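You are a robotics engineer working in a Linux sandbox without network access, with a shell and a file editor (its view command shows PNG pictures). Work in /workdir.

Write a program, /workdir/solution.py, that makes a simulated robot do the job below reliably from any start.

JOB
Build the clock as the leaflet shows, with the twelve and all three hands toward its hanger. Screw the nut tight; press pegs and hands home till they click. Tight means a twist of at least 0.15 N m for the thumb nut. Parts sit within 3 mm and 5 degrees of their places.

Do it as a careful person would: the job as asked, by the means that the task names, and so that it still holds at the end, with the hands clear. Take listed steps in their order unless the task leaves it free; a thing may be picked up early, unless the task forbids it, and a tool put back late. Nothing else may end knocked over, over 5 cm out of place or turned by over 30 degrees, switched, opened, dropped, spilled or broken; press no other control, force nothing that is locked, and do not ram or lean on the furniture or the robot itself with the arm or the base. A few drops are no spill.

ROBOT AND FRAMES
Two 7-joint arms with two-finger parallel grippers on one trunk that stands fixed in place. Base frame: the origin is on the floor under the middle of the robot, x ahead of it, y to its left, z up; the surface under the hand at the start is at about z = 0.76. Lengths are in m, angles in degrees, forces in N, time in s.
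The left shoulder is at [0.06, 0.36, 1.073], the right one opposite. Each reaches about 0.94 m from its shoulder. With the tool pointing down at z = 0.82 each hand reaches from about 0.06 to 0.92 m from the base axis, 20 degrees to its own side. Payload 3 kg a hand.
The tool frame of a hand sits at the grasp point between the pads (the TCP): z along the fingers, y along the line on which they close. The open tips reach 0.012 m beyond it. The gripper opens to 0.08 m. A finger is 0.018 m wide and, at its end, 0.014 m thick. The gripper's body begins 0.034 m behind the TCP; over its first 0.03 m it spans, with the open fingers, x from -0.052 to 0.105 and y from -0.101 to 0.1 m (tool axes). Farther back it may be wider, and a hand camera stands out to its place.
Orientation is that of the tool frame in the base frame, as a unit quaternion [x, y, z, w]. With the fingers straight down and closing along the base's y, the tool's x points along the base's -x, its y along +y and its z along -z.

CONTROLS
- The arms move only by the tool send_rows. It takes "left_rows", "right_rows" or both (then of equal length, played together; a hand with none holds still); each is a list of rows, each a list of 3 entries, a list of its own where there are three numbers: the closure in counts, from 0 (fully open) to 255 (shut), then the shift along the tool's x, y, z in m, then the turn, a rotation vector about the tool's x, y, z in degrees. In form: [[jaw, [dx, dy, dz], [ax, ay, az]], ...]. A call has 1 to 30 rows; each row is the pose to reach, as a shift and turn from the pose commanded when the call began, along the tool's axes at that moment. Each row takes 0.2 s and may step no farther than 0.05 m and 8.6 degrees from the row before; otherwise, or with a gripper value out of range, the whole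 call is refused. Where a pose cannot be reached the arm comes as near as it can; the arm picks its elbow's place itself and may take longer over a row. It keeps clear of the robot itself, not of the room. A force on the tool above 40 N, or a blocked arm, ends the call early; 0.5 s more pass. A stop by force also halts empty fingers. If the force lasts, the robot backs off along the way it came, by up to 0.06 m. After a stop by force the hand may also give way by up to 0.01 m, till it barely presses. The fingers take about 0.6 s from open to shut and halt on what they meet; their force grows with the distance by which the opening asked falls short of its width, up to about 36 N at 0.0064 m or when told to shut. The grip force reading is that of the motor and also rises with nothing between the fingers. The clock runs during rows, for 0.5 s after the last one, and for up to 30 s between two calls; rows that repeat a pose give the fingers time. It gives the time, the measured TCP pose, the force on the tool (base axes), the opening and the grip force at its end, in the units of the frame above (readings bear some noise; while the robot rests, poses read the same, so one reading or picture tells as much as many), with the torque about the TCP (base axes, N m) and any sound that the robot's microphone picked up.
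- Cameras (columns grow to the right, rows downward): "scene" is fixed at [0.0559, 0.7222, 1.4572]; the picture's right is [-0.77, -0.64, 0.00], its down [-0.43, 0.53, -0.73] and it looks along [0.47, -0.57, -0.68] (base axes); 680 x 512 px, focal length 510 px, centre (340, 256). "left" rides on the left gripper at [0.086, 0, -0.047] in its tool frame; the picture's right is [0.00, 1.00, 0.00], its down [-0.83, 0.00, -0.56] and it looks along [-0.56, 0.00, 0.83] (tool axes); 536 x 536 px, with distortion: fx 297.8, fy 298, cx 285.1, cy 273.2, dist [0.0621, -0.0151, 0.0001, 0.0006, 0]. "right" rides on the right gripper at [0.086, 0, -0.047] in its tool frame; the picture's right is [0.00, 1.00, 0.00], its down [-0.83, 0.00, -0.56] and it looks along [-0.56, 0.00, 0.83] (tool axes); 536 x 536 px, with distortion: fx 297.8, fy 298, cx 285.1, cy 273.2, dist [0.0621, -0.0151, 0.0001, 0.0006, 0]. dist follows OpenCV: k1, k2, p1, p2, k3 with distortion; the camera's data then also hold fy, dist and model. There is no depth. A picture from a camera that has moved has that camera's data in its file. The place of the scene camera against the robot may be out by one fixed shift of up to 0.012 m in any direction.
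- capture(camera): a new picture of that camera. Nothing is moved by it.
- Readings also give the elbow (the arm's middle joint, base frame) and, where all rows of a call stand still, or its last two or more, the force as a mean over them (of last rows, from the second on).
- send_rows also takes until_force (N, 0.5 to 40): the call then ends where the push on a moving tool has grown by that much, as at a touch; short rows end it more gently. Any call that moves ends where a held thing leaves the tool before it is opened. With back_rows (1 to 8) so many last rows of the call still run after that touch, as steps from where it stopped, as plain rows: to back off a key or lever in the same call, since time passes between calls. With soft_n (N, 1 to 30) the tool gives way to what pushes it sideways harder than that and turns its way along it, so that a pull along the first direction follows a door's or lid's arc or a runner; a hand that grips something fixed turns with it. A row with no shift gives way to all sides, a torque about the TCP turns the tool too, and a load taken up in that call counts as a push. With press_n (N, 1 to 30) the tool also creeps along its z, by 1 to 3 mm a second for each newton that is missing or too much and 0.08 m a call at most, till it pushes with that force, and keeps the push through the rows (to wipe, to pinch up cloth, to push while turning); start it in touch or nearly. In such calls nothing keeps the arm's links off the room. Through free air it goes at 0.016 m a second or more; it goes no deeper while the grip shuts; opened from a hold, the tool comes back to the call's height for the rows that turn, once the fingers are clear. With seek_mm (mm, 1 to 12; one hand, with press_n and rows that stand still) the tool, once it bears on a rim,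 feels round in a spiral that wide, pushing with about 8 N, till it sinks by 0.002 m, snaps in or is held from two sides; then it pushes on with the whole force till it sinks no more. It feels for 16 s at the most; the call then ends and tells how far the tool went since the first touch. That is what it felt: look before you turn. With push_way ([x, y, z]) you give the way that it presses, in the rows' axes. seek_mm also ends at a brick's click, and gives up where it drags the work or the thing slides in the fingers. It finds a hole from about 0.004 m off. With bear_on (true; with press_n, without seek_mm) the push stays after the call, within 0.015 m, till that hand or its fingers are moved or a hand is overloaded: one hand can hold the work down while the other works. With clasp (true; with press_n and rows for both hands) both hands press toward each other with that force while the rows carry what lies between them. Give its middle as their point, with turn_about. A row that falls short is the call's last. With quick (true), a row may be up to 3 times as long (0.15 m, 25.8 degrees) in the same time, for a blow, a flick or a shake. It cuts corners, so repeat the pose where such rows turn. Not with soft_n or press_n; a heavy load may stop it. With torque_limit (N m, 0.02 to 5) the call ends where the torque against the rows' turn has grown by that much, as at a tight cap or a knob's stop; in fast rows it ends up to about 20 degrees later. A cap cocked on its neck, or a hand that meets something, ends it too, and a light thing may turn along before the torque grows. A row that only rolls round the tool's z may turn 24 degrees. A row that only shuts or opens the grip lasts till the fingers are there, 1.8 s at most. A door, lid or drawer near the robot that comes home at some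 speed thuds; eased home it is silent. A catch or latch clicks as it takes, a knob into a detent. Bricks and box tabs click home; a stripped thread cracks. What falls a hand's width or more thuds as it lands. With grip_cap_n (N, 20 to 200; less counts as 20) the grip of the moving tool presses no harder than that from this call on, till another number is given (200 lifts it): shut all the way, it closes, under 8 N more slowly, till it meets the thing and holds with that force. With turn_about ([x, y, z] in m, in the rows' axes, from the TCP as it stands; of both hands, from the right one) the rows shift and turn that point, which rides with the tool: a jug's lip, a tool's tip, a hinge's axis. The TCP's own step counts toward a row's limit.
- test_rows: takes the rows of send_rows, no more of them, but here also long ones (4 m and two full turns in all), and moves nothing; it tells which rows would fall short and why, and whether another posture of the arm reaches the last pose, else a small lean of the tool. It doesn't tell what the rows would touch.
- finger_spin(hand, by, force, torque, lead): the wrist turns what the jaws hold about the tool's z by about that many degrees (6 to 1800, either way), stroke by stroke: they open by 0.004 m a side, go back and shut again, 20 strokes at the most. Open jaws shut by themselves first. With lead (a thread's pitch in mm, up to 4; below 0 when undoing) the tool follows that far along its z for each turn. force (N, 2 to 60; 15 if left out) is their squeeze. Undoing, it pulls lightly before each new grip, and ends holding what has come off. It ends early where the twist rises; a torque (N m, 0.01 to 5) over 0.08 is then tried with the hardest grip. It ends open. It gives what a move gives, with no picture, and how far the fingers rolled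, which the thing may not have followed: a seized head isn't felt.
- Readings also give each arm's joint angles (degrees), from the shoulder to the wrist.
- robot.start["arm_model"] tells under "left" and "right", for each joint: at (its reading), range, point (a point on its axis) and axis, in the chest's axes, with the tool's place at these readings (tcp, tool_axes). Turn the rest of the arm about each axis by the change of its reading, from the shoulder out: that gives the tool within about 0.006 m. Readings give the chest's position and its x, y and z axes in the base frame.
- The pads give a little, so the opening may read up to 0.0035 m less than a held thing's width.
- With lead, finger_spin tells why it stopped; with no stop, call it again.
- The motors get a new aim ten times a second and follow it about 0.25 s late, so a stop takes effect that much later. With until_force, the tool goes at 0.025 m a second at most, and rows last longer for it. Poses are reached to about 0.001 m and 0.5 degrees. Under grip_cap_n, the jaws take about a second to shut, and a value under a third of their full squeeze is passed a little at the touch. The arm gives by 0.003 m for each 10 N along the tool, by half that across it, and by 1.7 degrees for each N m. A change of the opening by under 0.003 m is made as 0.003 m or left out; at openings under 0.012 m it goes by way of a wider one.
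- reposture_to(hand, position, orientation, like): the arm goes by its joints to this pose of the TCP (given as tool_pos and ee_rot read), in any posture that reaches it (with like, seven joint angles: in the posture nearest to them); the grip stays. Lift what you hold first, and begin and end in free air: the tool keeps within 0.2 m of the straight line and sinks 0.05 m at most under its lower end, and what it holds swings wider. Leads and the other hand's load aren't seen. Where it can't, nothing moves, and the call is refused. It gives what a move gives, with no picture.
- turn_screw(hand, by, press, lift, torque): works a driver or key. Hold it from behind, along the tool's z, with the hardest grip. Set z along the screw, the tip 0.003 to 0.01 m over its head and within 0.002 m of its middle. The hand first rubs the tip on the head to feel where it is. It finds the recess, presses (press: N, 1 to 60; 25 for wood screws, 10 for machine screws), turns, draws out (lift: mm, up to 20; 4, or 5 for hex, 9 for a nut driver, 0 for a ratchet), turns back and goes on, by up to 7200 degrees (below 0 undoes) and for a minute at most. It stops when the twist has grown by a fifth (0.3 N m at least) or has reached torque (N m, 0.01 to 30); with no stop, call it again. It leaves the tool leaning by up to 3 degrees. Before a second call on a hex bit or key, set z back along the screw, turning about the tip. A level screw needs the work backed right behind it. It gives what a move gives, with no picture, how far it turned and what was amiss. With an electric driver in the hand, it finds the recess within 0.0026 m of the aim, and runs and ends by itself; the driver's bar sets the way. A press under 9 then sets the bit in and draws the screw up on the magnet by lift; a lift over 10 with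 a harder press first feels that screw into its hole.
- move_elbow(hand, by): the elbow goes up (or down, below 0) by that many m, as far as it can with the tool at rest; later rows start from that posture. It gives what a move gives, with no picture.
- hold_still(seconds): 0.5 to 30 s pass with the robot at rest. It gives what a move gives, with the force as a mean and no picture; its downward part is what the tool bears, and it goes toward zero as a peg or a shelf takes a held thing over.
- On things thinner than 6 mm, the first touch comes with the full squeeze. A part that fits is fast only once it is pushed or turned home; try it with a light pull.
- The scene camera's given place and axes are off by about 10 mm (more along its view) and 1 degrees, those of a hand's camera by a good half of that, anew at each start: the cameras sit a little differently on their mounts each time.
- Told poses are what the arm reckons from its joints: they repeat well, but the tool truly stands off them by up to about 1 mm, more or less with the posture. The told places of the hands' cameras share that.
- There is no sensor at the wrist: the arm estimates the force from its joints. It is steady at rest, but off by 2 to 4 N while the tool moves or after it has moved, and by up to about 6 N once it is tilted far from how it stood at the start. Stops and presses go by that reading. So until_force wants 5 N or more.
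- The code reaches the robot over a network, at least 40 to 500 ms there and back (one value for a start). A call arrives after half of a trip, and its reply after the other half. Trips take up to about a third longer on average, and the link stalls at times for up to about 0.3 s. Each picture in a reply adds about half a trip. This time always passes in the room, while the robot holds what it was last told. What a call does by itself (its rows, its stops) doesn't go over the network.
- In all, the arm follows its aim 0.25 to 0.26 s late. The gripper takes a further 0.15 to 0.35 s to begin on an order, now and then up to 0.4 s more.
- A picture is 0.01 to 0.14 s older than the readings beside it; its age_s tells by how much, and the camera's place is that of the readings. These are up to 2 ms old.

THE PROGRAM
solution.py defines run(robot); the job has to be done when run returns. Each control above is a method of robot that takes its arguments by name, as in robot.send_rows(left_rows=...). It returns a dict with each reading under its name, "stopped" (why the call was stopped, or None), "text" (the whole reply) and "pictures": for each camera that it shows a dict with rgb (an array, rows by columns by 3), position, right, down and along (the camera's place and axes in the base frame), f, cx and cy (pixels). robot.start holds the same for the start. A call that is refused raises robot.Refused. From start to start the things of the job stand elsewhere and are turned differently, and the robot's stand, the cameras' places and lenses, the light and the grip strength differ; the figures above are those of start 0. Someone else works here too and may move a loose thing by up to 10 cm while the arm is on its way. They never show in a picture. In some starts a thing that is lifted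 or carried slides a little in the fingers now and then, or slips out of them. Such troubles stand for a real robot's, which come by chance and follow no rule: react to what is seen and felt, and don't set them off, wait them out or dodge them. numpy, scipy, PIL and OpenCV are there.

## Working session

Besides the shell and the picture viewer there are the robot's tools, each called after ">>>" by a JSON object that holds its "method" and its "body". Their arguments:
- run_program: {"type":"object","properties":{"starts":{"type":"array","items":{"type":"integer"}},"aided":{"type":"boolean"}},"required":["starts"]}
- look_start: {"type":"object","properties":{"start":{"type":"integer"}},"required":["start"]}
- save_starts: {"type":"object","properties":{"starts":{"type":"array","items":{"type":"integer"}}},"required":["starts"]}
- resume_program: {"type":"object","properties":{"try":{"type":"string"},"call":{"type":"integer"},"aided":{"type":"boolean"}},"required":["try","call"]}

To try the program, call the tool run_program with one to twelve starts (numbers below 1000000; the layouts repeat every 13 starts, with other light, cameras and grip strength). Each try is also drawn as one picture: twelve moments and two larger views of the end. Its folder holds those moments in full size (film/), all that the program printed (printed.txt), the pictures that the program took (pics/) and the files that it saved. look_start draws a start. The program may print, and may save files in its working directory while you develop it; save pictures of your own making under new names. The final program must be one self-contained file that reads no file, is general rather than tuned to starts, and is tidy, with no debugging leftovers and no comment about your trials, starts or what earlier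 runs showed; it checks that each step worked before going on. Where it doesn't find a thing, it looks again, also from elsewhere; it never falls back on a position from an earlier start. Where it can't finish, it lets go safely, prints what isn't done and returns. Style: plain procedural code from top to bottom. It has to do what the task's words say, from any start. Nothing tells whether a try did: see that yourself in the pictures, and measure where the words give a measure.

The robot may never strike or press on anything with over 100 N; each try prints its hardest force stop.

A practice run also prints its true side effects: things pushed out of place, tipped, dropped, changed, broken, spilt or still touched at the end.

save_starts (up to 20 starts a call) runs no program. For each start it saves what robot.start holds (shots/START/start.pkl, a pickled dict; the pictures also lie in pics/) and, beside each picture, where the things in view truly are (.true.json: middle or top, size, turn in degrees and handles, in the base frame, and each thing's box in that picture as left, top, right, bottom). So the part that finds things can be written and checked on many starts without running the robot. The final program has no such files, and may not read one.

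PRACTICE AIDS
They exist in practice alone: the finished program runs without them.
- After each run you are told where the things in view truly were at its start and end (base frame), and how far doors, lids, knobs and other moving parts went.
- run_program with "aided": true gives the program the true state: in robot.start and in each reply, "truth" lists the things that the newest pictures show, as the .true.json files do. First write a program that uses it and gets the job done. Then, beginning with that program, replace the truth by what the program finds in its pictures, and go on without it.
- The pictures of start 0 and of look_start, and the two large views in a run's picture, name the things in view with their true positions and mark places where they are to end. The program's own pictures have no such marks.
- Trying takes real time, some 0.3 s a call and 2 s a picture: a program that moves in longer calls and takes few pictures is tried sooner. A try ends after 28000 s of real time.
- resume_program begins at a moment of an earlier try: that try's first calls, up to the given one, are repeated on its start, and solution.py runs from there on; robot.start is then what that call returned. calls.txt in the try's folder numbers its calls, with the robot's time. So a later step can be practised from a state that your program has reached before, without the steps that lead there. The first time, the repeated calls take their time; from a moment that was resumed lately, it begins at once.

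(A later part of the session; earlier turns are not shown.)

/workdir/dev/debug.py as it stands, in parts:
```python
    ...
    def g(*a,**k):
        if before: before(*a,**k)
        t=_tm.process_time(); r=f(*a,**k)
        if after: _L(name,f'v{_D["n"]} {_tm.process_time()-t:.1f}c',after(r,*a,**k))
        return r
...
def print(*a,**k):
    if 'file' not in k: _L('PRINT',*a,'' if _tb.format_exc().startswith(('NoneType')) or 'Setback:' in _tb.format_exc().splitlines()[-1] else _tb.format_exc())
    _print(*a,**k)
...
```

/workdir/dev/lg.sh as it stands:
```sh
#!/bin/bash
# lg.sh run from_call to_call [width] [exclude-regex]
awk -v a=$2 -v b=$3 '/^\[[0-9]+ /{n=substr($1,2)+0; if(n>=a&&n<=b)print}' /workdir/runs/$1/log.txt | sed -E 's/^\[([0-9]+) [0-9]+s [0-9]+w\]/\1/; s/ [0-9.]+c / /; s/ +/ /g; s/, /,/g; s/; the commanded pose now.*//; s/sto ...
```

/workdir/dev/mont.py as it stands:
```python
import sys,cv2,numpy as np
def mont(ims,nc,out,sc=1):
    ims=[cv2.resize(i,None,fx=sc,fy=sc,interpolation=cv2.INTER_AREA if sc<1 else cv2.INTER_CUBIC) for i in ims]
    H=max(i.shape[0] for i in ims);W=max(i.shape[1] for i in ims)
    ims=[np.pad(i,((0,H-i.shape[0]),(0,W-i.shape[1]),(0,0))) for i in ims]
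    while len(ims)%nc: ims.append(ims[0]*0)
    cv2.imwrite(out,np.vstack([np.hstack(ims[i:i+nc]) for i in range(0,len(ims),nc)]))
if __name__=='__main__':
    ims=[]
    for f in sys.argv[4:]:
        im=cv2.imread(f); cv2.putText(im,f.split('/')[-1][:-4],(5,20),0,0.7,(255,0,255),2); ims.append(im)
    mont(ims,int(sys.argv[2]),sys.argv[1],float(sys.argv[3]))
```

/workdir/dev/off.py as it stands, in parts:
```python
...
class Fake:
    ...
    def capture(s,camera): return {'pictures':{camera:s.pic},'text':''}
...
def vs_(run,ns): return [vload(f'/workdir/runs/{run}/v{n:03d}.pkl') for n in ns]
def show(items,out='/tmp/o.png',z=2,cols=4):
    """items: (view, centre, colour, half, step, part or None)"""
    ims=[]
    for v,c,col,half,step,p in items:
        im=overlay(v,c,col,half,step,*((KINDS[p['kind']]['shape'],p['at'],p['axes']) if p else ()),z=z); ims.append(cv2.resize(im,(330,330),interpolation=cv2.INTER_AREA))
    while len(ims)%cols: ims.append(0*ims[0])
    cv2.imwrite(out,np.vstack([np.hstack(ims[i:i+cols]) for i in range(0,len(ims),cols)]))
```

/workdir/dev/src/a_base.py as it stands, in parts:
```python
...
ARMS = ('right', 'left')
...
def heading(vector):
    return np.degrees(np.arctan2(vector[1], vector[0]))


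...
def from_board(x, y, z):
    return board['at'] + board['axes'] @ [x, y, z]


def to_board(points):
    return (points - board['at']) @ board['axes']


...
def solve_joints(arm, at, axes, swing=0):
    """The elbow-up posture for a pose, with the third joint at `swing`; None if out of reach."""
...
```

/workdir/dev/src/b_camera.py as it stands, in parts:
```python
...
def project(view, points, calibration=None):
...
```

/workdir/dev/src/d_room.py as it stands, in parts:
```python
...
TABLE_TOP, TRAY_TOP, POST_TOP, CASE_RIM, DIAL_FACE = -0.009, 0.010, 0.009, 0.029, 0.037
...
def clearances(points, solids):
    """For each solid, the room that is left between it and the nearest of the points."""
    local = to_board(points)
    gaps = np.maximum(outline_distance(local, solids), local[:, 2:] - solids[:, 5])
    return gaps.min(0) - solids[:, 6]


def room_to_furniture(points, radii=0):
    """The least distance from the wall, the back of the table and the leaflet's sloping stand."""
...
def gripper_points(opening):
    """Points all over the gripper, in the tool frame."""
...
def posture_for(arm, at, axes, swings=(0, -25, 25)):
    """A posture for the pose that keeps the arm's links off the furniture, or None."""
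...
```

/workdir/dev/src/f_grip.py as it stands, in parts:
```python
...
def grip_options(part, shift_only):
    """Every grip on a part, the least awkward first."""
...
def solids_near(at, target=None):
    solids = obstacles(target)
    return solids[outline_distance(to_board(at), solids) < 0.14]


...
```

```bash
cd /workdir; for r in 029_start111 029_start108 029_start112; do echo == $r; grep -E "PRINT" runs/$r/log.txt | cut -c1-110 | head -7; done; dev/lg.sh 029_start111 0 60 150 "calibrate" | head; grep -A22 -m1 "survey" runs/029_start111/log.txt | cut -c1-120
```

```text
== 029_start111
[215 477s 768w] PRINT Setback: there is no room to look at the red peg. 
[235 521s 819w] PRINT Setback: there is no room to look at the red peg. 
[546 989s 1517w] PRINT Setback: the fingers did not close on the gold peg. 
[599 1073s 1602w] PRINT Setback: the fingers did not close on the gold peg. 
[616 1106s 1636w] PRINT Setback: the gold peg cannot be gripped where it lies. 
[662 1184s 1738w] PRINT Setback: the gold peg cannot be gripped where it lies. 
[719 1273s 1854w] PRINT Setback: the gold peg cannot be gripped where it lies. 
== 029_start108
[340 657s 1051w] PRINT Setback: there is no room to look at the gold peg. 
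[389 747s 1172w] PRINT Setback: the gold peg cannot be gripped where it lies. 
[600 1094s 1656w] PRINT Setback: the gold peg cannot be gripped where it lies. 
[654 1186s 1794w] PRINT Setback: the gold peg cannot be gripped where it lies. 
[674 1228s 1838w] PRINT Setback: the gold peg cannot be gripped where it lies. 
[688 1263s 1876w] PRINT Setback: the gold peg cannot be gripped where it lies. 
[702 1298s 1917w] PRINT Setback: the gold peg cannot be gripped where it lies. 
== 029_start112
[352 640s 1050w] PRINT Setback: the fingers did not close on the red peg. 
[470 821s 1315w] PRINT Setback: the fingers did not close on the gold peg. 
[497 873s 1368w] PRINT Setback: the gold peg slipped out of the fingers. 
[815 1316s 2103w] PRINT Setback: the minute hand cannot be gripped where it lies. 
[909 1466s 2290w] PRINT The clock is built. 
6 step_aside v1 left True
22 step_aside v8 right True
37 step_aside v15 left True
44 step_aside v18 right True
48 survey v20 
48 locate_shaft v20 True [0.5694 0.0999 0.769 ]
48 locate_hanger v20 True -0.33
48 attempt v20 ==== take_stock None True
48 attempt v20 ==== secure_edge_pegs None True
48 plan_grip v20 right fit c0.5 [30,0,0] b[14.8,-145.8,18.0] w0.026 o0.034
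[48 62s 94w] survey v20 15.9c 
      dial b[-38.0, 566.0, 13.0] up1.00 hd0.0 err[1.0, -0.0, -0.0] true yaw83 tilt0 q0.00
      nut b[-124.7, -202.4, -1.1] up1.00 hd103.3 err[-1.4, -0.4, -2.1] true yaw-164 tilt30 q0.87
      brass washer b[-45.3, -145.6, 10.2] up1.00 hd82.8 err[-0.9, -0.7, 0.2] true yaw0 tilt0 q0.95
      gold peg b[-44.2, 21.4, 15.9] up1.00 hd-164.5 err[-0.7, -0.7, 0.4] true yaw0 tilt0 q0.76
      gold peg b[-0.2, -22.5, 16.1] up1.00 hd14.3 err[-0.7, -0.6, 0.5] true yaw0 tilt0 q0.89
      gold peg b[-67.2, -234.1, -2.0] up-0.00 hd-38.2 err[-1.1, -1.3, -0.0] true yaw-128 tilt90 q0.84
      gold peg b[94.0, 47.0, 7.0] up0.00 hd137.2 err[-1.0, -0.8, -0.0] true yaw129 tilt90 q0.76
      gold peg b[-201.0, -49.0, 8.1] up-0.00 hd-116.9 err[-1.1, -0.1, 1.0] true yaw-119 tilt90 q0.87
      gold peg b[-153.8, -17.0, 7.2] up0.00 hd-87.6 err[-1.1, -0.4, 0.2] true yaw-93 tilt90 q0.82
      gold peg b[-195.2, -107.5, 7.4] up-0.00 hd-57.6 err[-0.9, -0.4, 0.3] true yaw-175 tilt90 q0.83
      gold peg b[28.3, -210.8, -3.0] up-1.00 hd167.8 err[-0.4, -0.9, 0.5] true yaw13 tilt180 q0.73
      red peg b[-74.5, 0.1, 8.5] up-0.00 hd-163.8 err[-1.3, 0.1, 1.5] true yaw-166 tilt90 q0.86
      red peg b[135.6, 246.3, -2.1] up0.00 hd-43.9 err[-1.1, -0.4, -0.1] true yaw137 tilt90 q0.88
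      red peg b[107.0, -193.5, 6.8] up-0.00 hd161.7 err[-1.0, -0.6, -0.2] true yaw158 tilt90 q0.89
      red peg b[152.4, -10.4, -2.0] up0.00 hd84.1 err[-0.7, -0.1, -0.0] true yaw-98 tilt90 q0.88
      second hand b[-223.7, 453.0, -2.2] up-0.00 hd92.3 err[-1.3, 0.7, 0.8] true yaw-177 tilt90 q0.69
      rubber washer b[14.8, -145.8, 10.0] up1.00 hd127.5 err[-0.8, -0.9, -0.0] true yaw0 tilt0 q0.91
      minute hand b[-125.7, -20.6, 4.4] up1.00 hd-90.2 err[-1.3, -0.8, 0.4] true yaw-90 tilt0 q0.68
      hour hand b[-125.8, 84.3, 4.5] up1.00 hd-90.3 err[-1.3, -0.9, 0.5] true yaw-90 tilt0 q0.76
[48 62s 94w] locate_shaft v20 0.1c True [0.5694 0.0999 0.769 ]
[48 62s 94w] locate_hanger v20 0.0c True -0.33
[48 62s 94w] attempt v20 18.0c ==== take_stock None True
```

```bash
cd /workdir; dev/lg.sh 029_start111 195 236 150 "locate_shaft|prior|TOUCH|step_aside|track" | tail -14; echo; dev/lg.sh 029_start111 535 547 170 "locate_shaft|prior|step_aside|track"; echo;  dev/lg.sh 029_start111 585 620 170 "locate_shaft|prior|step_aside|track"; grep -A8 "^\[61[0-9] .*survey" runs/029_start111/log.txt | cut -c1-120 | head -9
```

```text
207 left {'press_n': 22,'seek_mm': 3} [0.6395,0.0991,0.8209] F [-0.6,0.6,-0.3] gap 0.0126 ['the left tool went since the first touch: [-0.0003,-0.0002
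209 attempt v53 ==== set_peg 12 True
209 plan_grip v53 right hand over c5.6 [-96,10,0] b[153.9,4.1,6.4] w0.006 o0.014
211 look_again v54 red peg b[152.8,-10.5,-1.9] up0.00 hd81.5 err[-0.2,-0.2,0.1] true yaw-98 tilt90 q0.95 n1
211 plan_grip v54 right hand over c4.4 [-99,10,0] b[155.0,4.1,5.2] w0.006 o0.014
214 look_again v55 red peg b[137.3,-109.2,-2.3] up-0.00 hd122.5 err[-1.1,-2.4,-0.3] true yaw-57 tilt90 q0.88 n1
214 plan_grip v55 right shift c20.1 [-57,0,12] b[141.0,-110.9,8.0] w0.014 o0.022
215 PRINT Setback: there is no room to look at the red peg. 
233 survey v60 
235 peg_stands v61 3 False
235 plan_grip v61 right shift c19.4 [-57,0,12] b[141.0,-110.9,8.0] w0.014 o0.022
235 PRINT Setback: there is no room to look at the red peg. 

535 attempt v106 ==== set_peg 7 True
535 plan_grip v106 left hand over c5.5 [-44,-12,0] b[83.8,62.6,17.3] w0.006 o0.014
539 look_again v107 gold peg b[97.4,50.4,6.7] up-0.00 hd134.8 err[-0.5,-0.2,-0.4] true yaw135 tilt90 q0.95 n1
539 plan_grip v107 left hand over c5.1 [-45,-12,0] b[84.9,63.0,15.0] w0.006 o0.014
542 look_again v108 gold peg b[97.0,50.6,8.0] up-0.00 hd134.8 err[-0.8,-0.1,0.9] true yaw135 tilt90 q0.93 n2
542 plan_grip v108 left hand over c4.8 [-45,-12,0] b[84.2,63.5,18.2] w0.006 o0.014
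546 PRINT Setback: the fingers did not close on the gold peg. 

587 look_again v119 gold peg b[78.7,-160.6,8.0] up-0.78 hd178.2 err[-0.1,-0.6,0.7] true yaw9 tilt134 q0.93 n3
587 plan_grip v119 right shift c8.4 [-180,24,-1] b[75.0,-160.4,16.3] w0.014 o0.022
590 look_again v120 gold peg b[79.1,-160.7,8.8] up-0.00 hd172.1 err[-0.9,-0.4,-1.3] true yaw9 tilt134 q0.84 n4
590 plan_grip v120 right hand over c2.2 [-8,0,0] b[63.3,-158.5,16.0] w0.006 o0.014
592 look_again v121 gold peg b[79.2,-160.7,8.9] up0.00 hd173.0 err[-0.9,-0.4,-1.2] true yaw9 tilt134 q0.84 n5
592 plan_grip v121 right hand over c0.4 [-7,0,0] b[63.3,-158.8,16.1] w0.006 o0.014
595 look_again v122 gold peg b[79.3,-160.8,8.6] up0.00 hd173.2 err[-0.8,-0.5,-1.5] true yaw9 tilt134 q0.82 n6
595 plan_grip v122 right hand over c0.4 [-7,0,0] b[63.4,-158.9,15.8] w0.006 o0.014
599 PRINT Setback: the fingers did not close on the gold peg. 
614 survey v127 
616 peg_stands v128 8 False
616 PRINT Setback: the gold peg cannot be gripped where it lies. 
[614 1094s 1628w] survey v127 9.3c 
      gold peg b[232.5, -287.0, -2.0] up0.00 hd-129.6 err[-1.5, 0.1, -0.1] true yaw47 tilt90 q0.86
      gold peg b[-157.3, -16.9, 7.5] up-0.00 hd-88.9 err[-0.8, -0.4, 0.4] true yaw-88 tilt90 q0.84
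      gold peg b[102.5, 51.3, 6.9] up-0.00 hd136.6 err[-1.5, -0.4, -0.1] true yaw136 tilt90 q0.80
      second hand b[-223.5, 452.9, -2.3] up-0.00 hd92.7 err[-1.4, 0.7, 0.7] true yaw-177 tilt90 q0.68
      hour hand b[-125.7, 84.1, 4.4] up1.00 hd-90.1 err[-1.1, -1.2, 0.4] true yaw-90 tilt0 q0.75
      minute hand b[-126.0, -20.7, 7.2] up-0.00 hd-93.6 err[-3.8, -0.7, -0.2] true yaw-90 tilt0 q0.57
[616 1106s 1634w] track_dial v128 0.0c [0.5722 0.1004 0.8065] -1.21
[616 1106s 1634w] peg_stands v128 0.1c 8 False
```

```bash
cd /workdir; dev/lg.sh 029_start108 335 341 150 "locate_shaft|prior|TOUCH|step_aside|track" | tail -6; echo; dev/lg.sh 029_start108 380 390 170 "locate_shaft|prior|step_aside|track|TOUCH"; echo;  dev/lg.sh 029_start108 590 690 170 "locate_shaft|prior|step_aside|track|TOUCH" | tail -12; grep -A6 "^\[68[0-9] .*survey" runs/029_start108/log.txt | cut -c1-120 | head -7; echo; dev/lg.sh 029_start112 344 352 170 "locate_shaft|prior|step_aside|track"; dev/lg.sh 029_start112 462 498 170 "locate_shaft|prior|step_aside|track"; dev/lg.sh 029_start112 812 845 170 "locate_shaft|prior|step_aside|track"
```

```text
338 right {'press_n': 22,'seek_mm': 3} [0.4821,-0.036,0.8182] F [0.5,1.7,0.0] gap 0.0128 ['the right tool went since the first touch: [0.0001,0.0001,-
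340 attempt v69 ==== set_peg 1 True
340 plan_grip v69 right hand over c7.0 [88,-12,0] b[156.1,82.7,6.1] w0.006 o0.014
340 PRINT Setback: there is no room to look at the gold peg. 

385 left {'press_n': 22,'seek_mm': 3} [0.4561,-0.0621,0.8185] F [1.6,0.3,3.2] gap 0.0128 ['the left tool went since the first touch: [0.0002,0.0003,-0.0073]','heard: snap
387 attempt v80 ==== set_peg 2 True
387 plan_grip v80 right hand over c13.6 [-22,0,-22] b[-14.4,-201.4,9.4] w0.006 o0.014
389 look_again v81 gold peg b[3.3,-204.2,-3.3] up0.00 hd159.9 err[0.0,-0.2,-1.3] true yaw72 tilt90 q0.91 n1
389 PRINT Setback: the gold peg cannot be gripped where it lies. 

629 see_load v126 right hold[-15.7,-0.0,10.6] ax[-0.98 -0. 0.22] gold peg b[-0.2,-16.7,105.5] up0.62 hd-90.0 err[-0.2,-0.6,0.3] true yaw-101 tilt50
636 hand_over v127 right left
639 see_load v128 left hold[-0.4,0.0,7.7] ax[ 0.01 0. -1. ] gold peg b[-22.1,286.3,84.6] up1.00 hd-151.8 err[-1.1,-1.0,1.1] true yaw-166 tilt1
652 left {'press_n': 22,'seek_mm': 3} [0.4576,0.0624,0.8184] F [0.9,-1.0,4.0] gap 0.0128 ['the left tool went since the first touch: [0.0006,0.0005,-0.0068]','heard: snap
654 attempt v128 ==== set_peg 10 True
654 PRINT Setback: the gold peg cannot be gripped where it lies. 
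672 survey v133 
674 peg_stands v134 11 False
674 PRINT Setback: the gold peg cannot be gripped where it lies. 
686 survey v139 
688 peg_stands v140 11 False
688 PRINT Setback: the gold peg cannot be gripped where it lies. 
[686 1248s 1865w] survey v139 13.3c 
      gold peg b[3.3, -204.2, -3.3] up0.00 hd159.9 err[0.0, -0.2, -1.3] true yaw72 tilt90 q0.91
      second hand b[12.7, 361.7, 6.5] up1.00 hd20.2 q0.79
      hour hand b[-125.3, 84.9, 5.1] up1.00 hd-90.1 q0.79
      minute hand b[-125.4, -19.7, 4.1] up1.00 hd-90.0 q0.74
[688 1263s 1874w] track_dial v140 0.0c [0.421  0.0006 0.8069] -1.03
[688 1263s 1874w] peg_stands v140 0.1c 11 False

345 look_again v67 red peg b[-71.3,-228.1,-2.4] up-0.00 hd-82.2 err[0.4,-0.3,-0.4] true yaw-170 tilt90 q0.93 n1
345 plan_grip v67 right hand over c0.1 [98,0,0] b[-69.2,-244.0,4.8] w0.006 o0.014
348 look_again v68 red peg b[-71.4,-228.3,-1.4] up0.00 hd-80.7 err[0.4,-0.5,0.6] true yaw-170 tilt90 q0.92 n2
348 plan_grip v68 right hand over c0.0 [99,0,0] b[-68.8,-244.1,5.8] w0.006 o0.014
352 PRINT Setback: the fingers did not close on the red peg. 
463 look_again v86 gold peg b[-33.3,-245.1,-2.2] up0.00 hd55.0 err[-0.0,-2.0,-0.2] true yaw-36 tilt90 q0.95 n1
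463 plan_grip v86 right hand over c1.3 [-125,10,0] b[-25.0,-233.2,6.2] w0.006 o0.014
466 look_again v87 gold peg b[-33.4,-245.1,-2.0] up0.00 hd54.5 err[-0.1,-2.0,-0.0] true yaw-36 tilt90 q0.95 n2
466 plan_grip v87 right hand over c1.2 [-125,10,0] b[-24.8,-233.1,5.1] w0.006 o0.014
470 PRINT Setback: the fingers did not close on the gold peg. 
485 survey v92 
487 peg_stands v93 4 False
487 plan_grip v93 right hand over c1.4 [99,0,0] b[93.6,-94.7,14.1] w0.006 o0.014
489 look_again v94 gold peg b[90.6,-78.3,6.7] up0.00 hd-79.0 err[0.8,-0.7,-0.3] true yaw-79 tilt90 q0.92 n1
489 plan_grip v94 right hand over c0.7 [101,0,0] b[93.7,-94.0,13.9] w0.006 o0.014
492 look_again v95 gold peg b[90.7,-78.2,7.4] up0.00 hd-80.1 err[0.8,-0.6,0.3] true yaw-79 tilt90 q0.91 n2
492 plan_grip v95 right hand over c0.6 [100,0,0] b[93.5,-94.0,14.6] w0.006 o0.014
496 pick_up v95 right hand over gap 0.0048
497 reposture_to right {} [0.6304,-0.1613,0.8684] F [-0.9,-1.9,-1.5] gap 0.0 ['stopped (right hand): the held thing left the tool; the commanded pose is now the measured 
497 PRINT Setback: the gold peg slipped out of the fingers. 
813 seen_on_shaft v140 hour hand b[-57.5,224.8,63.5] up1.00 hd-0.8
813 attempt v140 ==== press_hand hour hand True
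813 plan_grip v140 right shift c9.4 [168,0,0] b[-223.9,164.1,15.1] w0.009 o0.017
815 look_again v141 minute hand b[-223.8,164.4,-11.4] up0.11 hd-96.8 q0.75 n1
815 PRINT Setback: the minute hand cannot be gripped where it lies. 
828 survey v146 
832 seen_on_shaft v148 None
832 plan_grip v148 right shift c9.5 [18,0,0] b[-223.6,163.1,15.3] w0.009 o0.017
834 look_again v149 minute hand b[-221.8,163.6,0.0] up-0.00 hd-96.5 q0.83 n1
834 plan_grip v149 left shift c12.4 [-96,10,0] b[-221.7,164.5,14.9] w0.009 o0.017
837 look_again v150 minute hand b[-221.3,163.5,-3.1] up-0.00 hd-96.5 q0.72 n2
837 plan_grip v150 left shift c20.7 [-97,0,0] b[-221.6,160.1,11.4] w0.009 o0.017
840 look_again v151 minute hand b[-221.8,163.4,-0.8] up0.00 hd-96.4 q0.74 n3
840 plan_grip v151 left shift c11.1 [-96,0,0] b[-222.4,157.5,13.7] w0.009 o0.017
844 pick_up v151 left shift gap 0.0083
```

```bash
cd /workdir; grep -A16 "^\[3[67][0-9] .*survey" runs/029_start112/log.txt | grep "red peg" | cut -c1-120 | head -3; grep -A12 "^\[485 .*survey" runs/029_start112/log.txt | grep "gold peg b" | cut -c1-120; grep -A12 "^\[5[0-2][0-9] .*survey" runs/029_start112/log.txt | grep "^  .*gold peg b" | cut -c1-120; echo; grep -A12 "^\[56[0-9] .*survey" runs/029_start111/log.txt | grep "^  .*gold peg b" | cut -c1-120;  dev/lg.sh 029_start111 562 588 170 "locate_shaft|prior|step_aside|track"; sed -n 350,354p runs/029_start112/calls.txt
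```

```text
      red peg b[-63.5, -220.6, -1.9] up0.00 hd-139.5 err[0.2, -1.6, 0.1] true yaw-141 tilt90 q0.87
[374 686s 1099w] look_again v75 0.2c red peg b[-63.2, -219.6, -1.8] up0.00 hd-138.1 err[0.5, -0.7, 0.2] true yaw-141 til
      gold peg b[-162.5, -36.2, 5.9] up-1.00 hd32.5 err[-0.9, 1.3, 2.4] true yaw-47 tilt90 q0.72
      gold peg b[-63.2, -303.8, -2.2] up-0.00 hd137.2 err[0.4, -1.2, -0.2] true yaw137 tilt90 q0.80
      gold peg b[-143.0, -81.8, 5.9] up-1.00 hd37.9 err[2.5, 0.6, 2.4] true yaw-156 tilt90 q0.80
      gold peg b[-154.5, 124.3, 7.0] up0.00 hd-118.0 err[0.7, -0.4, 0.0] true yaw-116 tilt90 q0.79
      gold peg b[91.0, -78.9, 6.9] up-0.00 hd-80.7 err[1.1, -1.3, -0.1] true yaw-79 tilt90 q0.86
      gold peg b[153.0, 5.9, -2.0] up-0.00 hd96.0 err[-0.8, -1.7, -0.0] true yaw-88 tilt90 q0.61
      gold peg b[-162.7, -36.1, 5.8] up-1.00 hd-149.8 err[-1.2, 1.3, 2.3] true yaw-47 tilt90 q0.72
      gold peg b[-141.8, -81.3, 7.3] up-0.00 hd-156.9 err[0.5, -0.3, 0.2] true yaw-156 tilt90 q0.83
      gold peg b[20.5, 26.5, 16.5] up1.00 hd87.1 err[2.2, 0.7, -3.0] true yaw-121 tilt90 q0.75
      gold peg b[-63.5, -303.8, -2.1] up-0.00 hd137.9 err[0.1, -1.1, -0.1] true yaw137 tilt90 q0.82
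      gold peg b[-154.7, 124.3, 7.3] up0.00 hd-114.6 err[0.6, -0.5, 0.3] true yaw-116 tilt90 q0.80
      gold peg b[153.8, 6.1, -2.0] up0.00 hd93.1 err[0.2, -1.4, -0.0] true yaw-88 tilt90 q0.77

      gold peg b[97.0, 50.6, 8.0] up-0.00 hd134.8 err[-6.8, -1.1, 0.9] true yaw136 tilt90 q0.93
      gold peg b[-157.6, -17.2, 7.1] up-0.00 hd-86.9 err[-0.9, -0.6, 0.1] true yaw-88 tilt90 q0.84
      gold peg b[28.1, -210.7, -3.0] up-1.00 hd175.2 err[-0.5, -0.8, 0.4] true yaw13 tilt180 q0.76
562 survey v113 
564 peg_stands v114 8 False
564 plan_grip v114 right shift c6.7 [90,0,0] b[28.1,-210.7,6.0] w0.014 o0.022
566 look_again v115 gold peg b[28.8,-209.0,-6.7] up-1.00 hd74.2 err[0.2,0.9,-3.2] true yaw13 tilt180 q0.95 n1
566 plan_grip v115 right shift c6.8 [90,0,0] b[28.8,-209.0,3.8] w0.014 o0.022
569 look_again v116 gold peg b[28.8,-209.2,-5.1] up-1.00 hd-95.6 err[0.1,0.7,-1.7] true yaw13 tilt180 q0.79 n2
569 plan_grip v116 right shift c6.2 [90,0,0] b[28.8,-209.2,3.9] w0.014 o0.022
573 pick_up v116 right shift gap 0.0126
579 tip_over v116 right [ 0.7025 -0.2851 0.775 ]
580 put_down v116 right None
580 plan_grip v116 right shift c6.5 [90,0,0] b[73.1,-160.0,15.0] w0.014 o0.022
582 look_again v117 gold peg b[79.1,-160.3,6.3] up0.45 hd163.4 err[-0.5,0.4,-5.3] true yaw9 tilt134 q0.92 n1
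582 plan_grip v117 right shift c8.5 [163,0,0] b[79.1,-160.3,13.5] w0.014 o0.022
584 look_again v118 gold peg b[79.0,-160.5,7.8] up0.35 hd171.6 err[-0.9,-0.2,-3.5] true yaw9 tilt134 q0.91 n2
584 plan_grip v118 right shift c7.1 [172,0,0] b[79.0,-160.5,15.0] w0.014 o0.022
587 look_again v119 gold peg b[78.7,-160.6,8.0] up-0.78 hd178.2 err[-0.1,-0.6,0.7] true yaw9 tilt134 q0.93 n3
587 plan_grip v119 right shift c8.4 [-180,24,-1] b[75.0,-160.4,16.3] w0.014 o0.022
350 637.6 s send_rows
351 638.8 s send_rows
352 639.8 s send_rows
353 641.0 s send_rows
354 642.1 s send_rows
```

```bash
cd /workdir/dev; cat > t7.py <<'E'
exec(open('off.py').read())
ims=[]
for run,n in (('029_start112',68),('029_start112',87),('029_start111',108),('029_start111',122),('029_start108',81),('029_start111',55)):
    v=vs_(run,[n])[0]
    im=v['raw'][...,::-1].copy(); cv2.putText(im,f'{run} {n}',(5,20),0,0.6,(0,0,255),2); ims.append(cv2.resize(im,(430,430),interpolation=cv2.INTER_AREA))
cv2.imwrite('/tmp/o.png',np.vstack([np.hstack(ims[i:i+3]) for i in (0,3)]))
E
python t7.py
```

```text
(no output)
```

View /tmp/o.png

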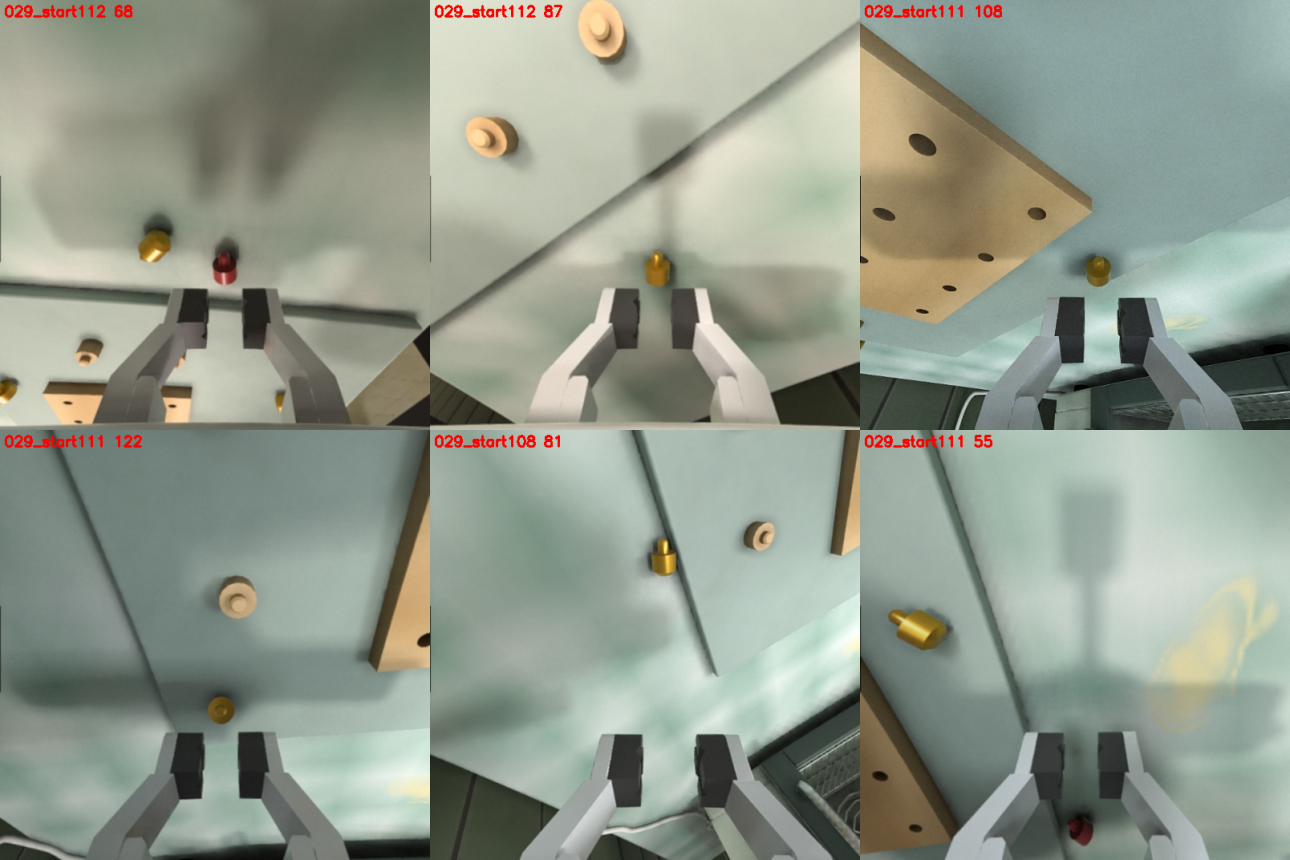

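```bash
cd /workdir/dev; cat > t8.py <<'E'
import re,glob,sys,numpy as np
for f in sorted(glob.glob(f'/workdir/runs/{sys.argv[1]}*/log.txt')):
    L=open(f).read().split('\n'); la=pg=None; print(f)
    for i,l in enumerate(L):
        if ' look_again ' in l: la=l
        if ' plan_grip ' in l: pg=l
        if (' pick_up ' in l or 'did not close' in l) and 'hand over' in (pg or '') and 'peg' in la:
            b=np.array(eval(re.search(r' b(\[.*?\])',la)[1])); hd=float(re.search(r'hd(-?[\d.]+)',la)[1]); m=re.search(r'err(\[.*?\])',la); e=np.array(eval(m[1])) if m else np.zeros(3)*np.nan
            ypr=eval(re.search(r'c[\d.]+ (\[.*?\])',pg)[1]); g=np.array(eval(re.search(r' b(\[.*?\])',pg)[1]))
            u=np.array([np.cos(np.radians(hd)),np.sin(np.radians(hd))])
            sl=next((x for x in L[i:i+8] if ' see_load ' in x),''); h=re.search(r'hold(\[.*?\]) ax(\[.*?\])',sl)
            pr=next((x for x in L[i:i+8] if ' prior ' in x),''); h0=re.search(r'hold(\[.*?\])',pr)
            print(l.split()[0],pg.split()[6][0],ypr[1:],'dz %.1f along %.1f lat %.1f z %.1f'%(g[2]-b[2],e[:2]@u,u[0]*e[1]-u[1]*e[0],e[2]),'FAIL' if 'did not' in l else l.split()[-1],(np.array(eval(h[1]))-eval(h0[1])).round(1) if h else '',h[2] if h else '')
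E
python t8.py 029
```

```text
/workdir/runs/029_start108/log.txt
[200 r [10, 0] dz 7.1 along -0.4 lat 0.9 z 1.1 0.0049 [0. 0. 0.] [-0.98  0.   -0.17]
[247 r [10, 0] dz 7.1 along -0.6 lat 0.1 z 1.5 0.0048 [0. 0. 0.] [-0.98  0.   -0.17]
[296 r [10, 0] dz 7.1 along -1.0 lat -0.3 z 1.3 0.0049 [0. 0. 0.] [-0.98 -0.   -0.17]
[366 r [0, 0] dz 7.2 along -0.1 lat 0.4 z 0.5 0.0048 [-0.1  0.  -0.2] [-1.   -0.    0.01]
[428 l [0, 0] dz 7.2 along -0.1 lat 0.1 z 1.0 0.0048 [0. 0. 0.] [-1.  0.  0.]
[484 l [0, 12] dz 9.3 along 0.1 lat -0.8 z 0.7 0.0048 [-0.1  0.  -0.6] [-1. -0.  0.]
[538 r [10, 0] dz 7.1 along 0.5 lat -0.2 z 0.6 0.0048 [-0.2  0.  -0.7] [-0.99 -0.   -0.16]
[571 l [0, 0] dz 7.2 along 0.0 lat -0.6 z 0.8 0.0048 [-0.1  0.  -0.6] [-1. -0. -0.]
[626 r [-12, 0] dz 7.0 along 1.4 lat -0.2 z 0.5 0.0048 [ 0.  -0.   0.1] [-0.98 -0.    0.22]
/workdir/runs/029_start111/log.txt
[182 r [0, 0] dz 7.2 along 0.4 lat -0.3 z 1.0 0.0045 [0. 0. 0.] [-1. -0.  0.]
[261 l [10, 12] dz 10.1 along -0.5 lat -1.5 z 1.4 0.0045 [ 0.   0.  -0.3] [-0.99  0.   -0.16]
[299 r [0, 0] dz 7.2 along 0.7 lat -0.3 z 2.0 0.0045 [0. 0. 0.] [-1. -0.  0.]
[356 r [0, 0] dz 7.2 along 0.3 lat 0.1 z 1.1 0.0045 [0. 0. 0.] [-1.  0.  0.]
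[435 r [0, 0] dz 7.2 along -0.4 lat 0.1 z 0.3 0.0048 [-0.1  0.  -0.1] [-1.    0.    0.01]
[471 r [0, 0] dz 7.2 along -0.4 lat -1.0 z 0.6 0.0045 [-0.1  0.  -0.2] [-1.   -0.    0.01]
[507 r [0, 0] dz 7.2 along -0.4 lat -0.6 z 1.1 0.0045 [-0.1  0.  -0.2] [-1.    0.    0.01]
[546 l [-12, 0] dz 10.2 along 0.5 lat 0.6 z 0.9 FAIL  
[599 r [0, 0] dz 7.2 along 0.7 lat 0.6 z -1.5 FAIL  
[639 r [0, 0] dz 7.2 along -0.3 lat -0.1 z 0.2 0.0048 [-0.1  0.  -0.7] [-1.    0.    0.01]
[691 r [0, 0] dz 7.2 along 0.4 lat 0.8 z 0.1 0.0048 [-0.1  0.  -0.4] [-1.  0.  0.]
/workdir/runs/029_start112/log.txt
[197 r [0, 0] dz 7.2 along -0.1 lat 0.1 z 1.3 0.0046 [0. 0. 0.] [-1. -0. -0.]
[237 l [10, 0] dz 8.4 along 0.5 lat -1.3 z 1.3 0.0046 [-0.1  0.  -0.6] [-0.99  0.   -0.16]
[303 r [0, 0] dz 7.2 along -0.4 lat 0.5 z 1.6 0.0046 [0. 0. 0.] [-1.  0.  0.]
[352 r [0, 0] dz 7.2 along 0.6 lat 0.3 z 0.6 FAIL  
[381 r [0, 0] dz 7.2 along 0.2 lat 0.9 z 1.1 0.0046 [0. 0. 0.] [-1. -0.  0.]
[470 r [10, 0] dz 7.1 along -1.7 lat -1.1 z -0.0 FAIL  
[496 r [0, 0] dz 7.2 along 0.7 lat 0.7 z 0.3 0.0048  
[524 r [0, 0] dz 7.2 along 0.7 lat 1.0 z 1.5 0.0046 [0. 0. 0.] [-1.   -0.    0.01]
[573 r [0, 0] dz 7.2 along -1.0 lat 0.8 z 1.1 0.0044 [0. 0. 0.] [-1.   -0.    0.01]
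[623 r [0, 0] dz 7.2 along -1.3 lat 0.7 z 0.3 0.0046 [0. 0. 0.] [-1.   -0.    0.01]
[655 r [0, 0] dz 7.2 along -0.9 lat 0.9 z -0.3 0.0049 [-0.3  0.  -0.7] [-1.   -0.    0.02]
[707 r [0, 0] dz 7.2 along -2.0 lat -0.6 z 0.1 0.0049 [-0.1  0.  -0.6] [-1.   -0.    0.01]
[754 r [0, 0] dz 7.2 along 0.3 lat 0.2 z 0.6 0.0048 [-0.2  0.  -0.6] [-1.   -0.    0.02]
/workdir/runs/029_start114/log.txt
[195 r [0, 0] dz 7.2 along 1.2 lat -1.1 z 0.9 0.0046 [0. 0. 0.] [-1.  0. -0.]
[247 r [0, 0] dz 7.2 along 0.6 lat 0.1 z 1.1 0.0046 [0. 0. 0.] [-1. -0. -0.]
[299 r [0, 0] dz 7.2 along 1.1 lat -1.3 z 0.7 0.0046 [0. 0. 0.] [-1.  0. -0.]
[337 l [0, 0] dz 7.2 along -0.7 lat 1.3 z 0.4 0.0046 [-0.2  0.  -1.1] [-1.  0.  0.]
[439 r [0, 0] dz 7.2 along 0.6 lat -1.1 z 1.3 0.0046 [-0.1 -0.  -0.1] [-1.   -0.    0.01]
[489 r [0, 0] dz 7.2 along 0.8 lat 0.0 z 1.2 0.0046 [-0.1  0.   0. ] [-1.  0.  0.]
[529 l [0, 0] dz 7.2 along -0.5 lat -0.1 z 0.7 0.0046 [-0.1  0.  -0.5] [-1.  0.  0.]
[599 r [0, 0] dz 7.2 along 0.4 lat 0.4 z 0.5 0.0046 [-0.1 -0.  -0.1] [-1.    0.    0.01]
```

```bash
cd /workdir; cat > solution.py <<'E'
import cv2, numpy as np
def run(robot):
    def snap(tag):
        r=robot.capture(camera='right'); cv2.imwrite(f'x_{tag}.png',r['pictures']['right']['rgb'][...,::-1])
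        print(tag,r['right_tool_pos'],r['right_finger_gap'],[(t['name'],t.get('centre'),t.get('yaw'),t.get('tilt')) for t in r.get('truth',[]) if 'red hour' in t['name']])
    snap('a')
    r=robot.send_rows(right_rows=[[255,[0,0,0],[0,0,0]]]); print(r['right_finger_gap'],r['right_force'],r['stopped'])
    snap('b')
E
```

```text
(no output)
```

>>> {"method": "resume_program", "body": {"try": "029_start112", "call": 350, "aided": true}}

```text
start 112: the program crashed; ended at 638 s after 1 calls; force stops 0; side effects: none; picture: runs/030_start112/film.png
truly, at the start (base frame, m): rubber washer middle [0.645, -0.27, 0.779], turned -90.0 degrees; clock dial middle [0.625, 0.335, 0.778], turned 50.0 degrees; brass washer middle [0.585, -0.27, 0.779], turned -90.0 degrees; thumb nut middle [0.524, -0.305, 0.773], turned 90.0 degrees; gold hour peg middle [0.586, -0.059, 0.781], turned -90.0 degrees; gold hour peg middle [0.784, -0.115, 0.767], turned -178.0 degrees; red hour peg middle [0.432, -0.203, 0.776], turned 99.0 degrees; gold hour peg middle [0.424, -0.152, 0.776], turned 37.0 degrees; gold hour peg middle [0.725, -0.206, 0.776], turned 108.0 degrees; red hour peg middle [0.559, -0.357, 0.767], turned 100.0 degrees; gold hour peg middle [0.63, -0.147, 0.781], turned -90.0 degrees; gold hour peg middle [0.472, -0.16, 0.776], turned 132.0 degrees; red hour peg middle [0.684, -0.023, 0.776], turned -179.0 degrees; gold hour peg middle [0.599, -0.366, 0.767], turned -126.0 degrees; gold hour peg middle [0.402, -0.066, 0.767], turned -176.0 degrees; red hour peg middle [0.764, -0.062, 0.767], turned 21.0 degrees
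truly, at the end (base frame, m): clock dial middle [0.572, 0.101, 0.807], turned -91.0 degrees; thumb nut middle [0.572, 0.1, 0.822], turned -169.0 degrees; gold hour peg middle [0.586, -0.059, 0.781], turned -90.0 degrees; gold hour peg middle [0.784, -0.115, 0.767], turned -178.0 degrees; red hour peg middle [0.644, 0.1, 0.808], turned 167.0 degrees; gold hour peg middle [0.485, -0.208, 0.776], turned 114.0 degrees; gold hour peg middle [0.721, -0.207, 0.776], turned -169.0 degrees; red hour peg middle [0.56, -0.357, 0.767], turned -166.0 degrees; gold hour peg middle [0.63, -0.147, 0.781], turned -90.0 degrees; gold hour peg middle [0.469, -0.163, 0.776], turned -137.0 degrees; red hour peg middle [0.571, 0.029, 0.808], turned 76.0 degrees; gold hour peg middle [0.599, -0.366, 0.767], turned -126.0 degrees; gold hour peg middle [0.474, -0.004, 0.776], turned 154.0 degrees; red hour peg middle [0.5, 0.102, 0.808], turned -165.0 degrees; hour hand middle [0.505, -0.061, 0.773], turned 180.0 degrees; minute hand middle [0.404, 0.003, 0.766], turned 83.0 degrees
Traceback (most recent call last):
  File "solution.py", line 6, in run
    snap('a')
    ~~~~^^^^^
  File "solution.py", line 5, in snap
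    print(tag,r['right_tool_pos'],r['right_finger_gap'],[(t['name'],t.get('centre'),t.get('yaw'),t.get('tilt')) for t in r.get('truth',[]) if 'red hour' in t['name']])
              ~^^^^^^^^^^^^^^^^^^
KeyError: 'right_tool_pos'
```

```bash
cd /workdir; sed -i "s/r\['right_tool_pos'\],r\['right_finger_gap'\],\[(/[(/" solution.py; sed -i "s/^    snap('a')/    print(robot.start['right_tool_pos'],robot.start['right_finger_gap']); snap('a')/" solution.py
```

```text
(no output)
```

>>> {"method": "resume_program", "body": {"try": "029_start112", "call": 350, "aided": true}}

```text
start 112: the program ran to its end; ended at 639 s after 3 calls; force stops 0; side effects: clock peg6 is still touched; picture: runs/031_start112/film.png
truly, at the start (base frame, m): rubber washer middle [0.645, -0.27, 0.779], turned -90.0 degrees; clock dial middle [0.625, 0.335, 0.778], turned 50.0 degrees; brass washer middle [0.585, -0.27, 0.779], turned -90.0 degrees; thumb nut middle [0.524, -0.305, 0.773], turned 90.0 degrees; gold hour peg middle [0.586, -0.059, 0.781], turned -90.0 degrees; gold hour peg middle [0.784, -0.115, 0.767], turned -178.0 degrees; red hour peg middle [0.432, -0.203, 0.776], turned 99.0 degrees; gold hour peg middle [0.424, -0.152, 0.776], turned 37.0 degrees; gold hour peg middle [0.725, -0.206, 0.776], turned 108.0 degrees; red hour peg middle [0.559, -0.357, 0.767], turned 100.0 degrees; gold hour peg middle [0.63, -0.147, 0.781], turned -90.0 degrees; gold hour peg middle [0.472, -0.16, 0.776], turned 132.0 degrees; red hour peg middle [0.684, -0.023, 0.776], turned -179.0 degrees; gold hour peg middle [0.599, -0.366, 0.767], turned -126.0 degrees; gold hour peg middle [0.402, -0.066, 0.767], turned -176.0 degrees; red hour peg middle [0.764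, -0.062, 0.767], turned 21.0 degrees
truly, at the end (base frame, m): clock dial middle [0.572, 0.101, 0.807], turned -91.0 degrees; thumb nut middle [0.572, 0.1, 0.822], turned -169.0 degrees; gold hour peg middle [0.784, -0.115, 0.767], turned -178.0 degrees; red hour peg middle [0.644, 0.1, 0.808], turned 167.0 degrees; gold hour peg middle [0.485, -0.208, 0.776], turned 114.0 degrees; red hour peg middle [0.559, -0.355, 0.768], turned -157.0 degrees; gold hour peg middle [0.63, -0.147, 0.781], turned -90.0 degrees; gold hour peg middle [0.469, -0.163, 0.776], turned -137.0 degrees; red hour peg middle [0.571, 0.029, 0.808], turned 76.0 degrees; gold hour peg middle [0.599, -0.366, 0.767], turned -126.0 degrees; gold hour peg middle [0.474, -0.004, 0.776], turned 154.0 degrees; red hour peg middle [0.5, 0.102, 0.808], turned -165.0 degrees; hour hand middle [0.505, -0.061, 0.773], turned 180.0 degrees; minute hand middle [0.404, 0.003, 0.766], turned 83.0 degrees; second hand middle [0.449, 0.46, 0.774], turned -16.0 degrees; clock case middle [0.591, 0.1, 0.81], turned -90.0 degrees
[0.5618, -0.3694, 0.7751] 0.0146
a [('red hour peg', [0.644, 0.1, 0.808], 167.0, 0), ('red hour peg', [0.56, -0.357, 0.767], -166.0, 90), ('red hour peg', [0.571, 0.029, 0.808], 76.0, 0), ('red hour peg', [0.5, 0.102, 0.808], -165.0, 0)]
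0.0048 [0.4, -0.3, 0.6] None
b [('red hour peg', [0.644, 0.1, 0.808], 167.0, 0), ('red hour peg', [0.559, -0.355, 0.768], -157.0, 87), ('red hour peg', [0.571, 0.029, 0.808], 76.0, 0), ('red hour peg', [0.5, 0.102, 0.808], -165.0, 0)]
```

```bash
cd /workdir/runs/031_start112; python -c "
import cv2,numpy as np
a=[cv2.resize(cv2.imread(f'x_{t}.png')[330:500,200:370],None,fx=3.5,fy=3.5,interpolation=cv2.INTER_CUBIC) for t in 'ab']
cv2.imwrite('/tmp/o.png',np.hstack(a))"
```

```text
(no output)
```

View /tmp/o.png

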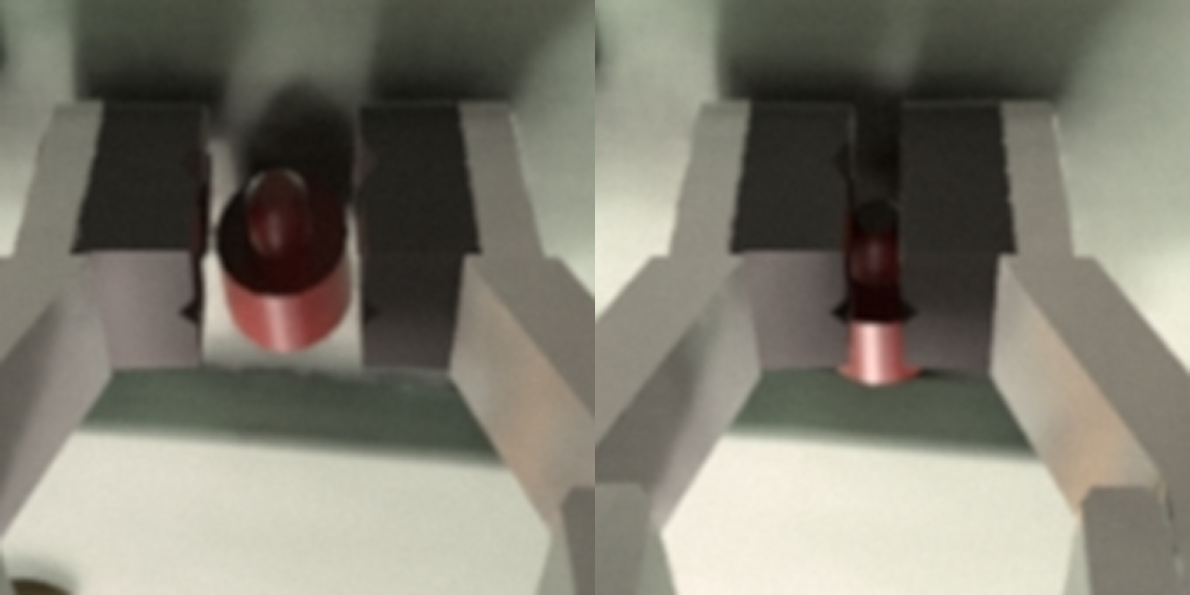

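```bash
cd /workdir/dev; cat > t9.py <<'E'
exec(open('off.py').read())
def ypr(R): y,p,r=Rotation.from_matrix(R@np.diag([-1.,1,-1])).as_euler('ZYX',degrees=True); return [round(y),round(p),round(-r)]
def rep(run,n,near,k=7):
    v=vs_(run,[n])[0]
    p=min(parts,key=lambda p:norm(to_board(p['at'])[:2]-near)); print(run,p['kind'],to_board(p['at']),heading(-p['axes'][:,2]))
    sol=solids_near(p['at'],p); out=[]
    for o in grip_options(p,False):
        pts=np.concatenate([gripper_points(x) for x in (o['opening'],o['width'])])@o['axes'].T+o['at']
        r=clearances(pts,sol); f=room_to_furniture(pts)
        if r.min()>-0.003: out.append((o['cost']+5000*max(0,-r.min())+120*max(0,0.025-f),o,f,r.min(),sol[r.argmin()]))
    seen=set()
    for c,o,f,r,s in sorted(out,key=lambda x:x[0]):
        key=tuple(ypr(o['axes']))
        if key in seen: continue
        seen.add(key); print('  ',round(c,1),o['use'],key,o['width'],'furn',round(f,3),'room',round(r,4),s[[0,1,5]].round(2),[posture_for(a,o['at'],o['axes']) is not None for a in ARMS],[solve_joints(a,o['at'],o['axes']) is not None for a in ARMS])
        if len(seen)>=k: break
    return v
rep('029_start111',61,[.137,-.109]); rep('029_start108',69,[.156,.07]); rep('029_start111',128,[.232,-.287])
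ims=[]
for run,n in (('029_start111',123),('029_start111',124)):
    v=vs_(run,[n])[0]; im=v['raw'][...,::-1].copy()
    for x in (0.12,0.2,0.27,0.35):
        q=project(v,np.array([from_board(x,y,TABLE_TOP) for y in np.linspace(-.42,.3,40)])); cv2.polylines(im,[q.astype(np.int32)],False,(0,0,255),1)
    for y in (-.388,-.3):
        q=project(v,np.array([from_board(x,y,TABLE_TOP) for x in np.linspace(-.2,.4,40)])); cv2.polylines(im,[q.astype(np.int32)],False,(255,0,0),1)
    ims.append(im)
cv2.imwrite('/tmp/o.png',np.hstack(ims))
E
python t9.py
```

```text
029_start111 red peg [ 0.1373 -0.1092 -0.0023] 122.5293898400362
   14.1 hand over (-57, 10, 12) 0.006 furn 0.016 room -0.002 [-0.04  0.22  0.  ] [True, False] [True, False]
   15.2 shift (-57, 0, 12) 0.014 furn 0.013 room -0.0007 [ 0.77  0.61 -0.01] [True, False] [True, False]
   15.2 shift (123, 0, -12) 0.014 furn 0.013 room -0.0007 [ 0.77  0.61 -0.01] [True, False] [True, False]
   15.4 shift (-147, 25, 0) 0.019 furn 0.055 room -0.0006 [-0.04  0.22  0.  ] [True, False] [False, False]
   16.1 shift (-147, 10, 0) 0.019 furn 0.039 room -0.0011 [-0.04  0.22  0.  ] [True, False] [False, False]
   16.8 shift (33, -12, 0) 0.019 furn 0.056 room -0.0012 [-0.04  0.22  0.  ] [True, False] [True, False]
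   17.9 shift (123, 10, -12) 0.014 furn 0.019 room -0.0011 [ 0.77  0.61 -0.01] [True, False] [True, False]
029_start108 gold peg [ 0.1567  0.1004 -0.0022] -91.81734666464939
   6.5 hand over (88, 0, 0) 0.006 furn -0.029 room 0.0012 [ 0.77  0.61 -0.01] [True, False] [True, False]
   6.7 hand over (88, -12, 0) 0.006 furn -0.02 room 0.0007 [ 0.77  0.61 -0.01] [True, False] [True, False]
   8.5 hand over (88, 10, 0) 0.006 furn -0.036 room 0.001 [ 0.77  0.61 -0.01] [True, True] [True, False]
   8.9 hand over (88, 0, 12) 0.006 furn -0.029 room 0.0002 [ 0.77  0.61 -0.01] [True, False] [True, False]
   9.1 hand over (88, 0, -12) 0.006 furn -0.03 room 0.0002 [ 0.77  0.61 -0.01] [True, False] [True, False]
   11.5 shift (-2, 0, 0) 0.019 furn -0.013 room 0.0005 [ 0.77  0.61 -0.01] [True, True] [True, True]
   13.0 shift (-2, -12, 0) 0.019 furn -0.01 room 0.0012 [ 0.77  0.61 -0.01] [True, True] [True, True]
029_start111 gold peg [ 0.2325 -0.287  -0.002 ] -129.57342883572713
   9.1 hand over (50, 0, 0) 0.006 furn -0.051 room 0.0014 [ 0.77  0.61 -0.01] [False, False] [True, False]
   9.7 hand over (50, -12, 0) 0.006 furn -0.044 room 0.0009 [ 0.77  0.61 -0.01] [True, False] [True, False]
   10.5 hand over (50, 0, 12) 0.006 furn -0.042 room 0.0003 [ 0.77  0.61 -0.01] [True, False] [True, False]
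   11.5 hand over (50, 10, 0) 0.006 furn -0.061 room 0.0011 [ 0.77  0.61 -0.01] [False, False] [False, False]
   13.3 hand over (50, 0, -12) 0.006 furn -0.065 room 0.0003 [ 0.77  0.61 -0.01] [False, False] [False, False]
   15.9 shift (-40, 0, 0) 0.019 furn -0.049 room 0.0007 [ 0.77  0.61 -0.01] [False, False] [True, False]
   16.1 shift (-130, 0, 0) 0.006 furn -0.051 room 0.0014 [ 0.77  0.61 -0.01] [False, False] [False, False]
```

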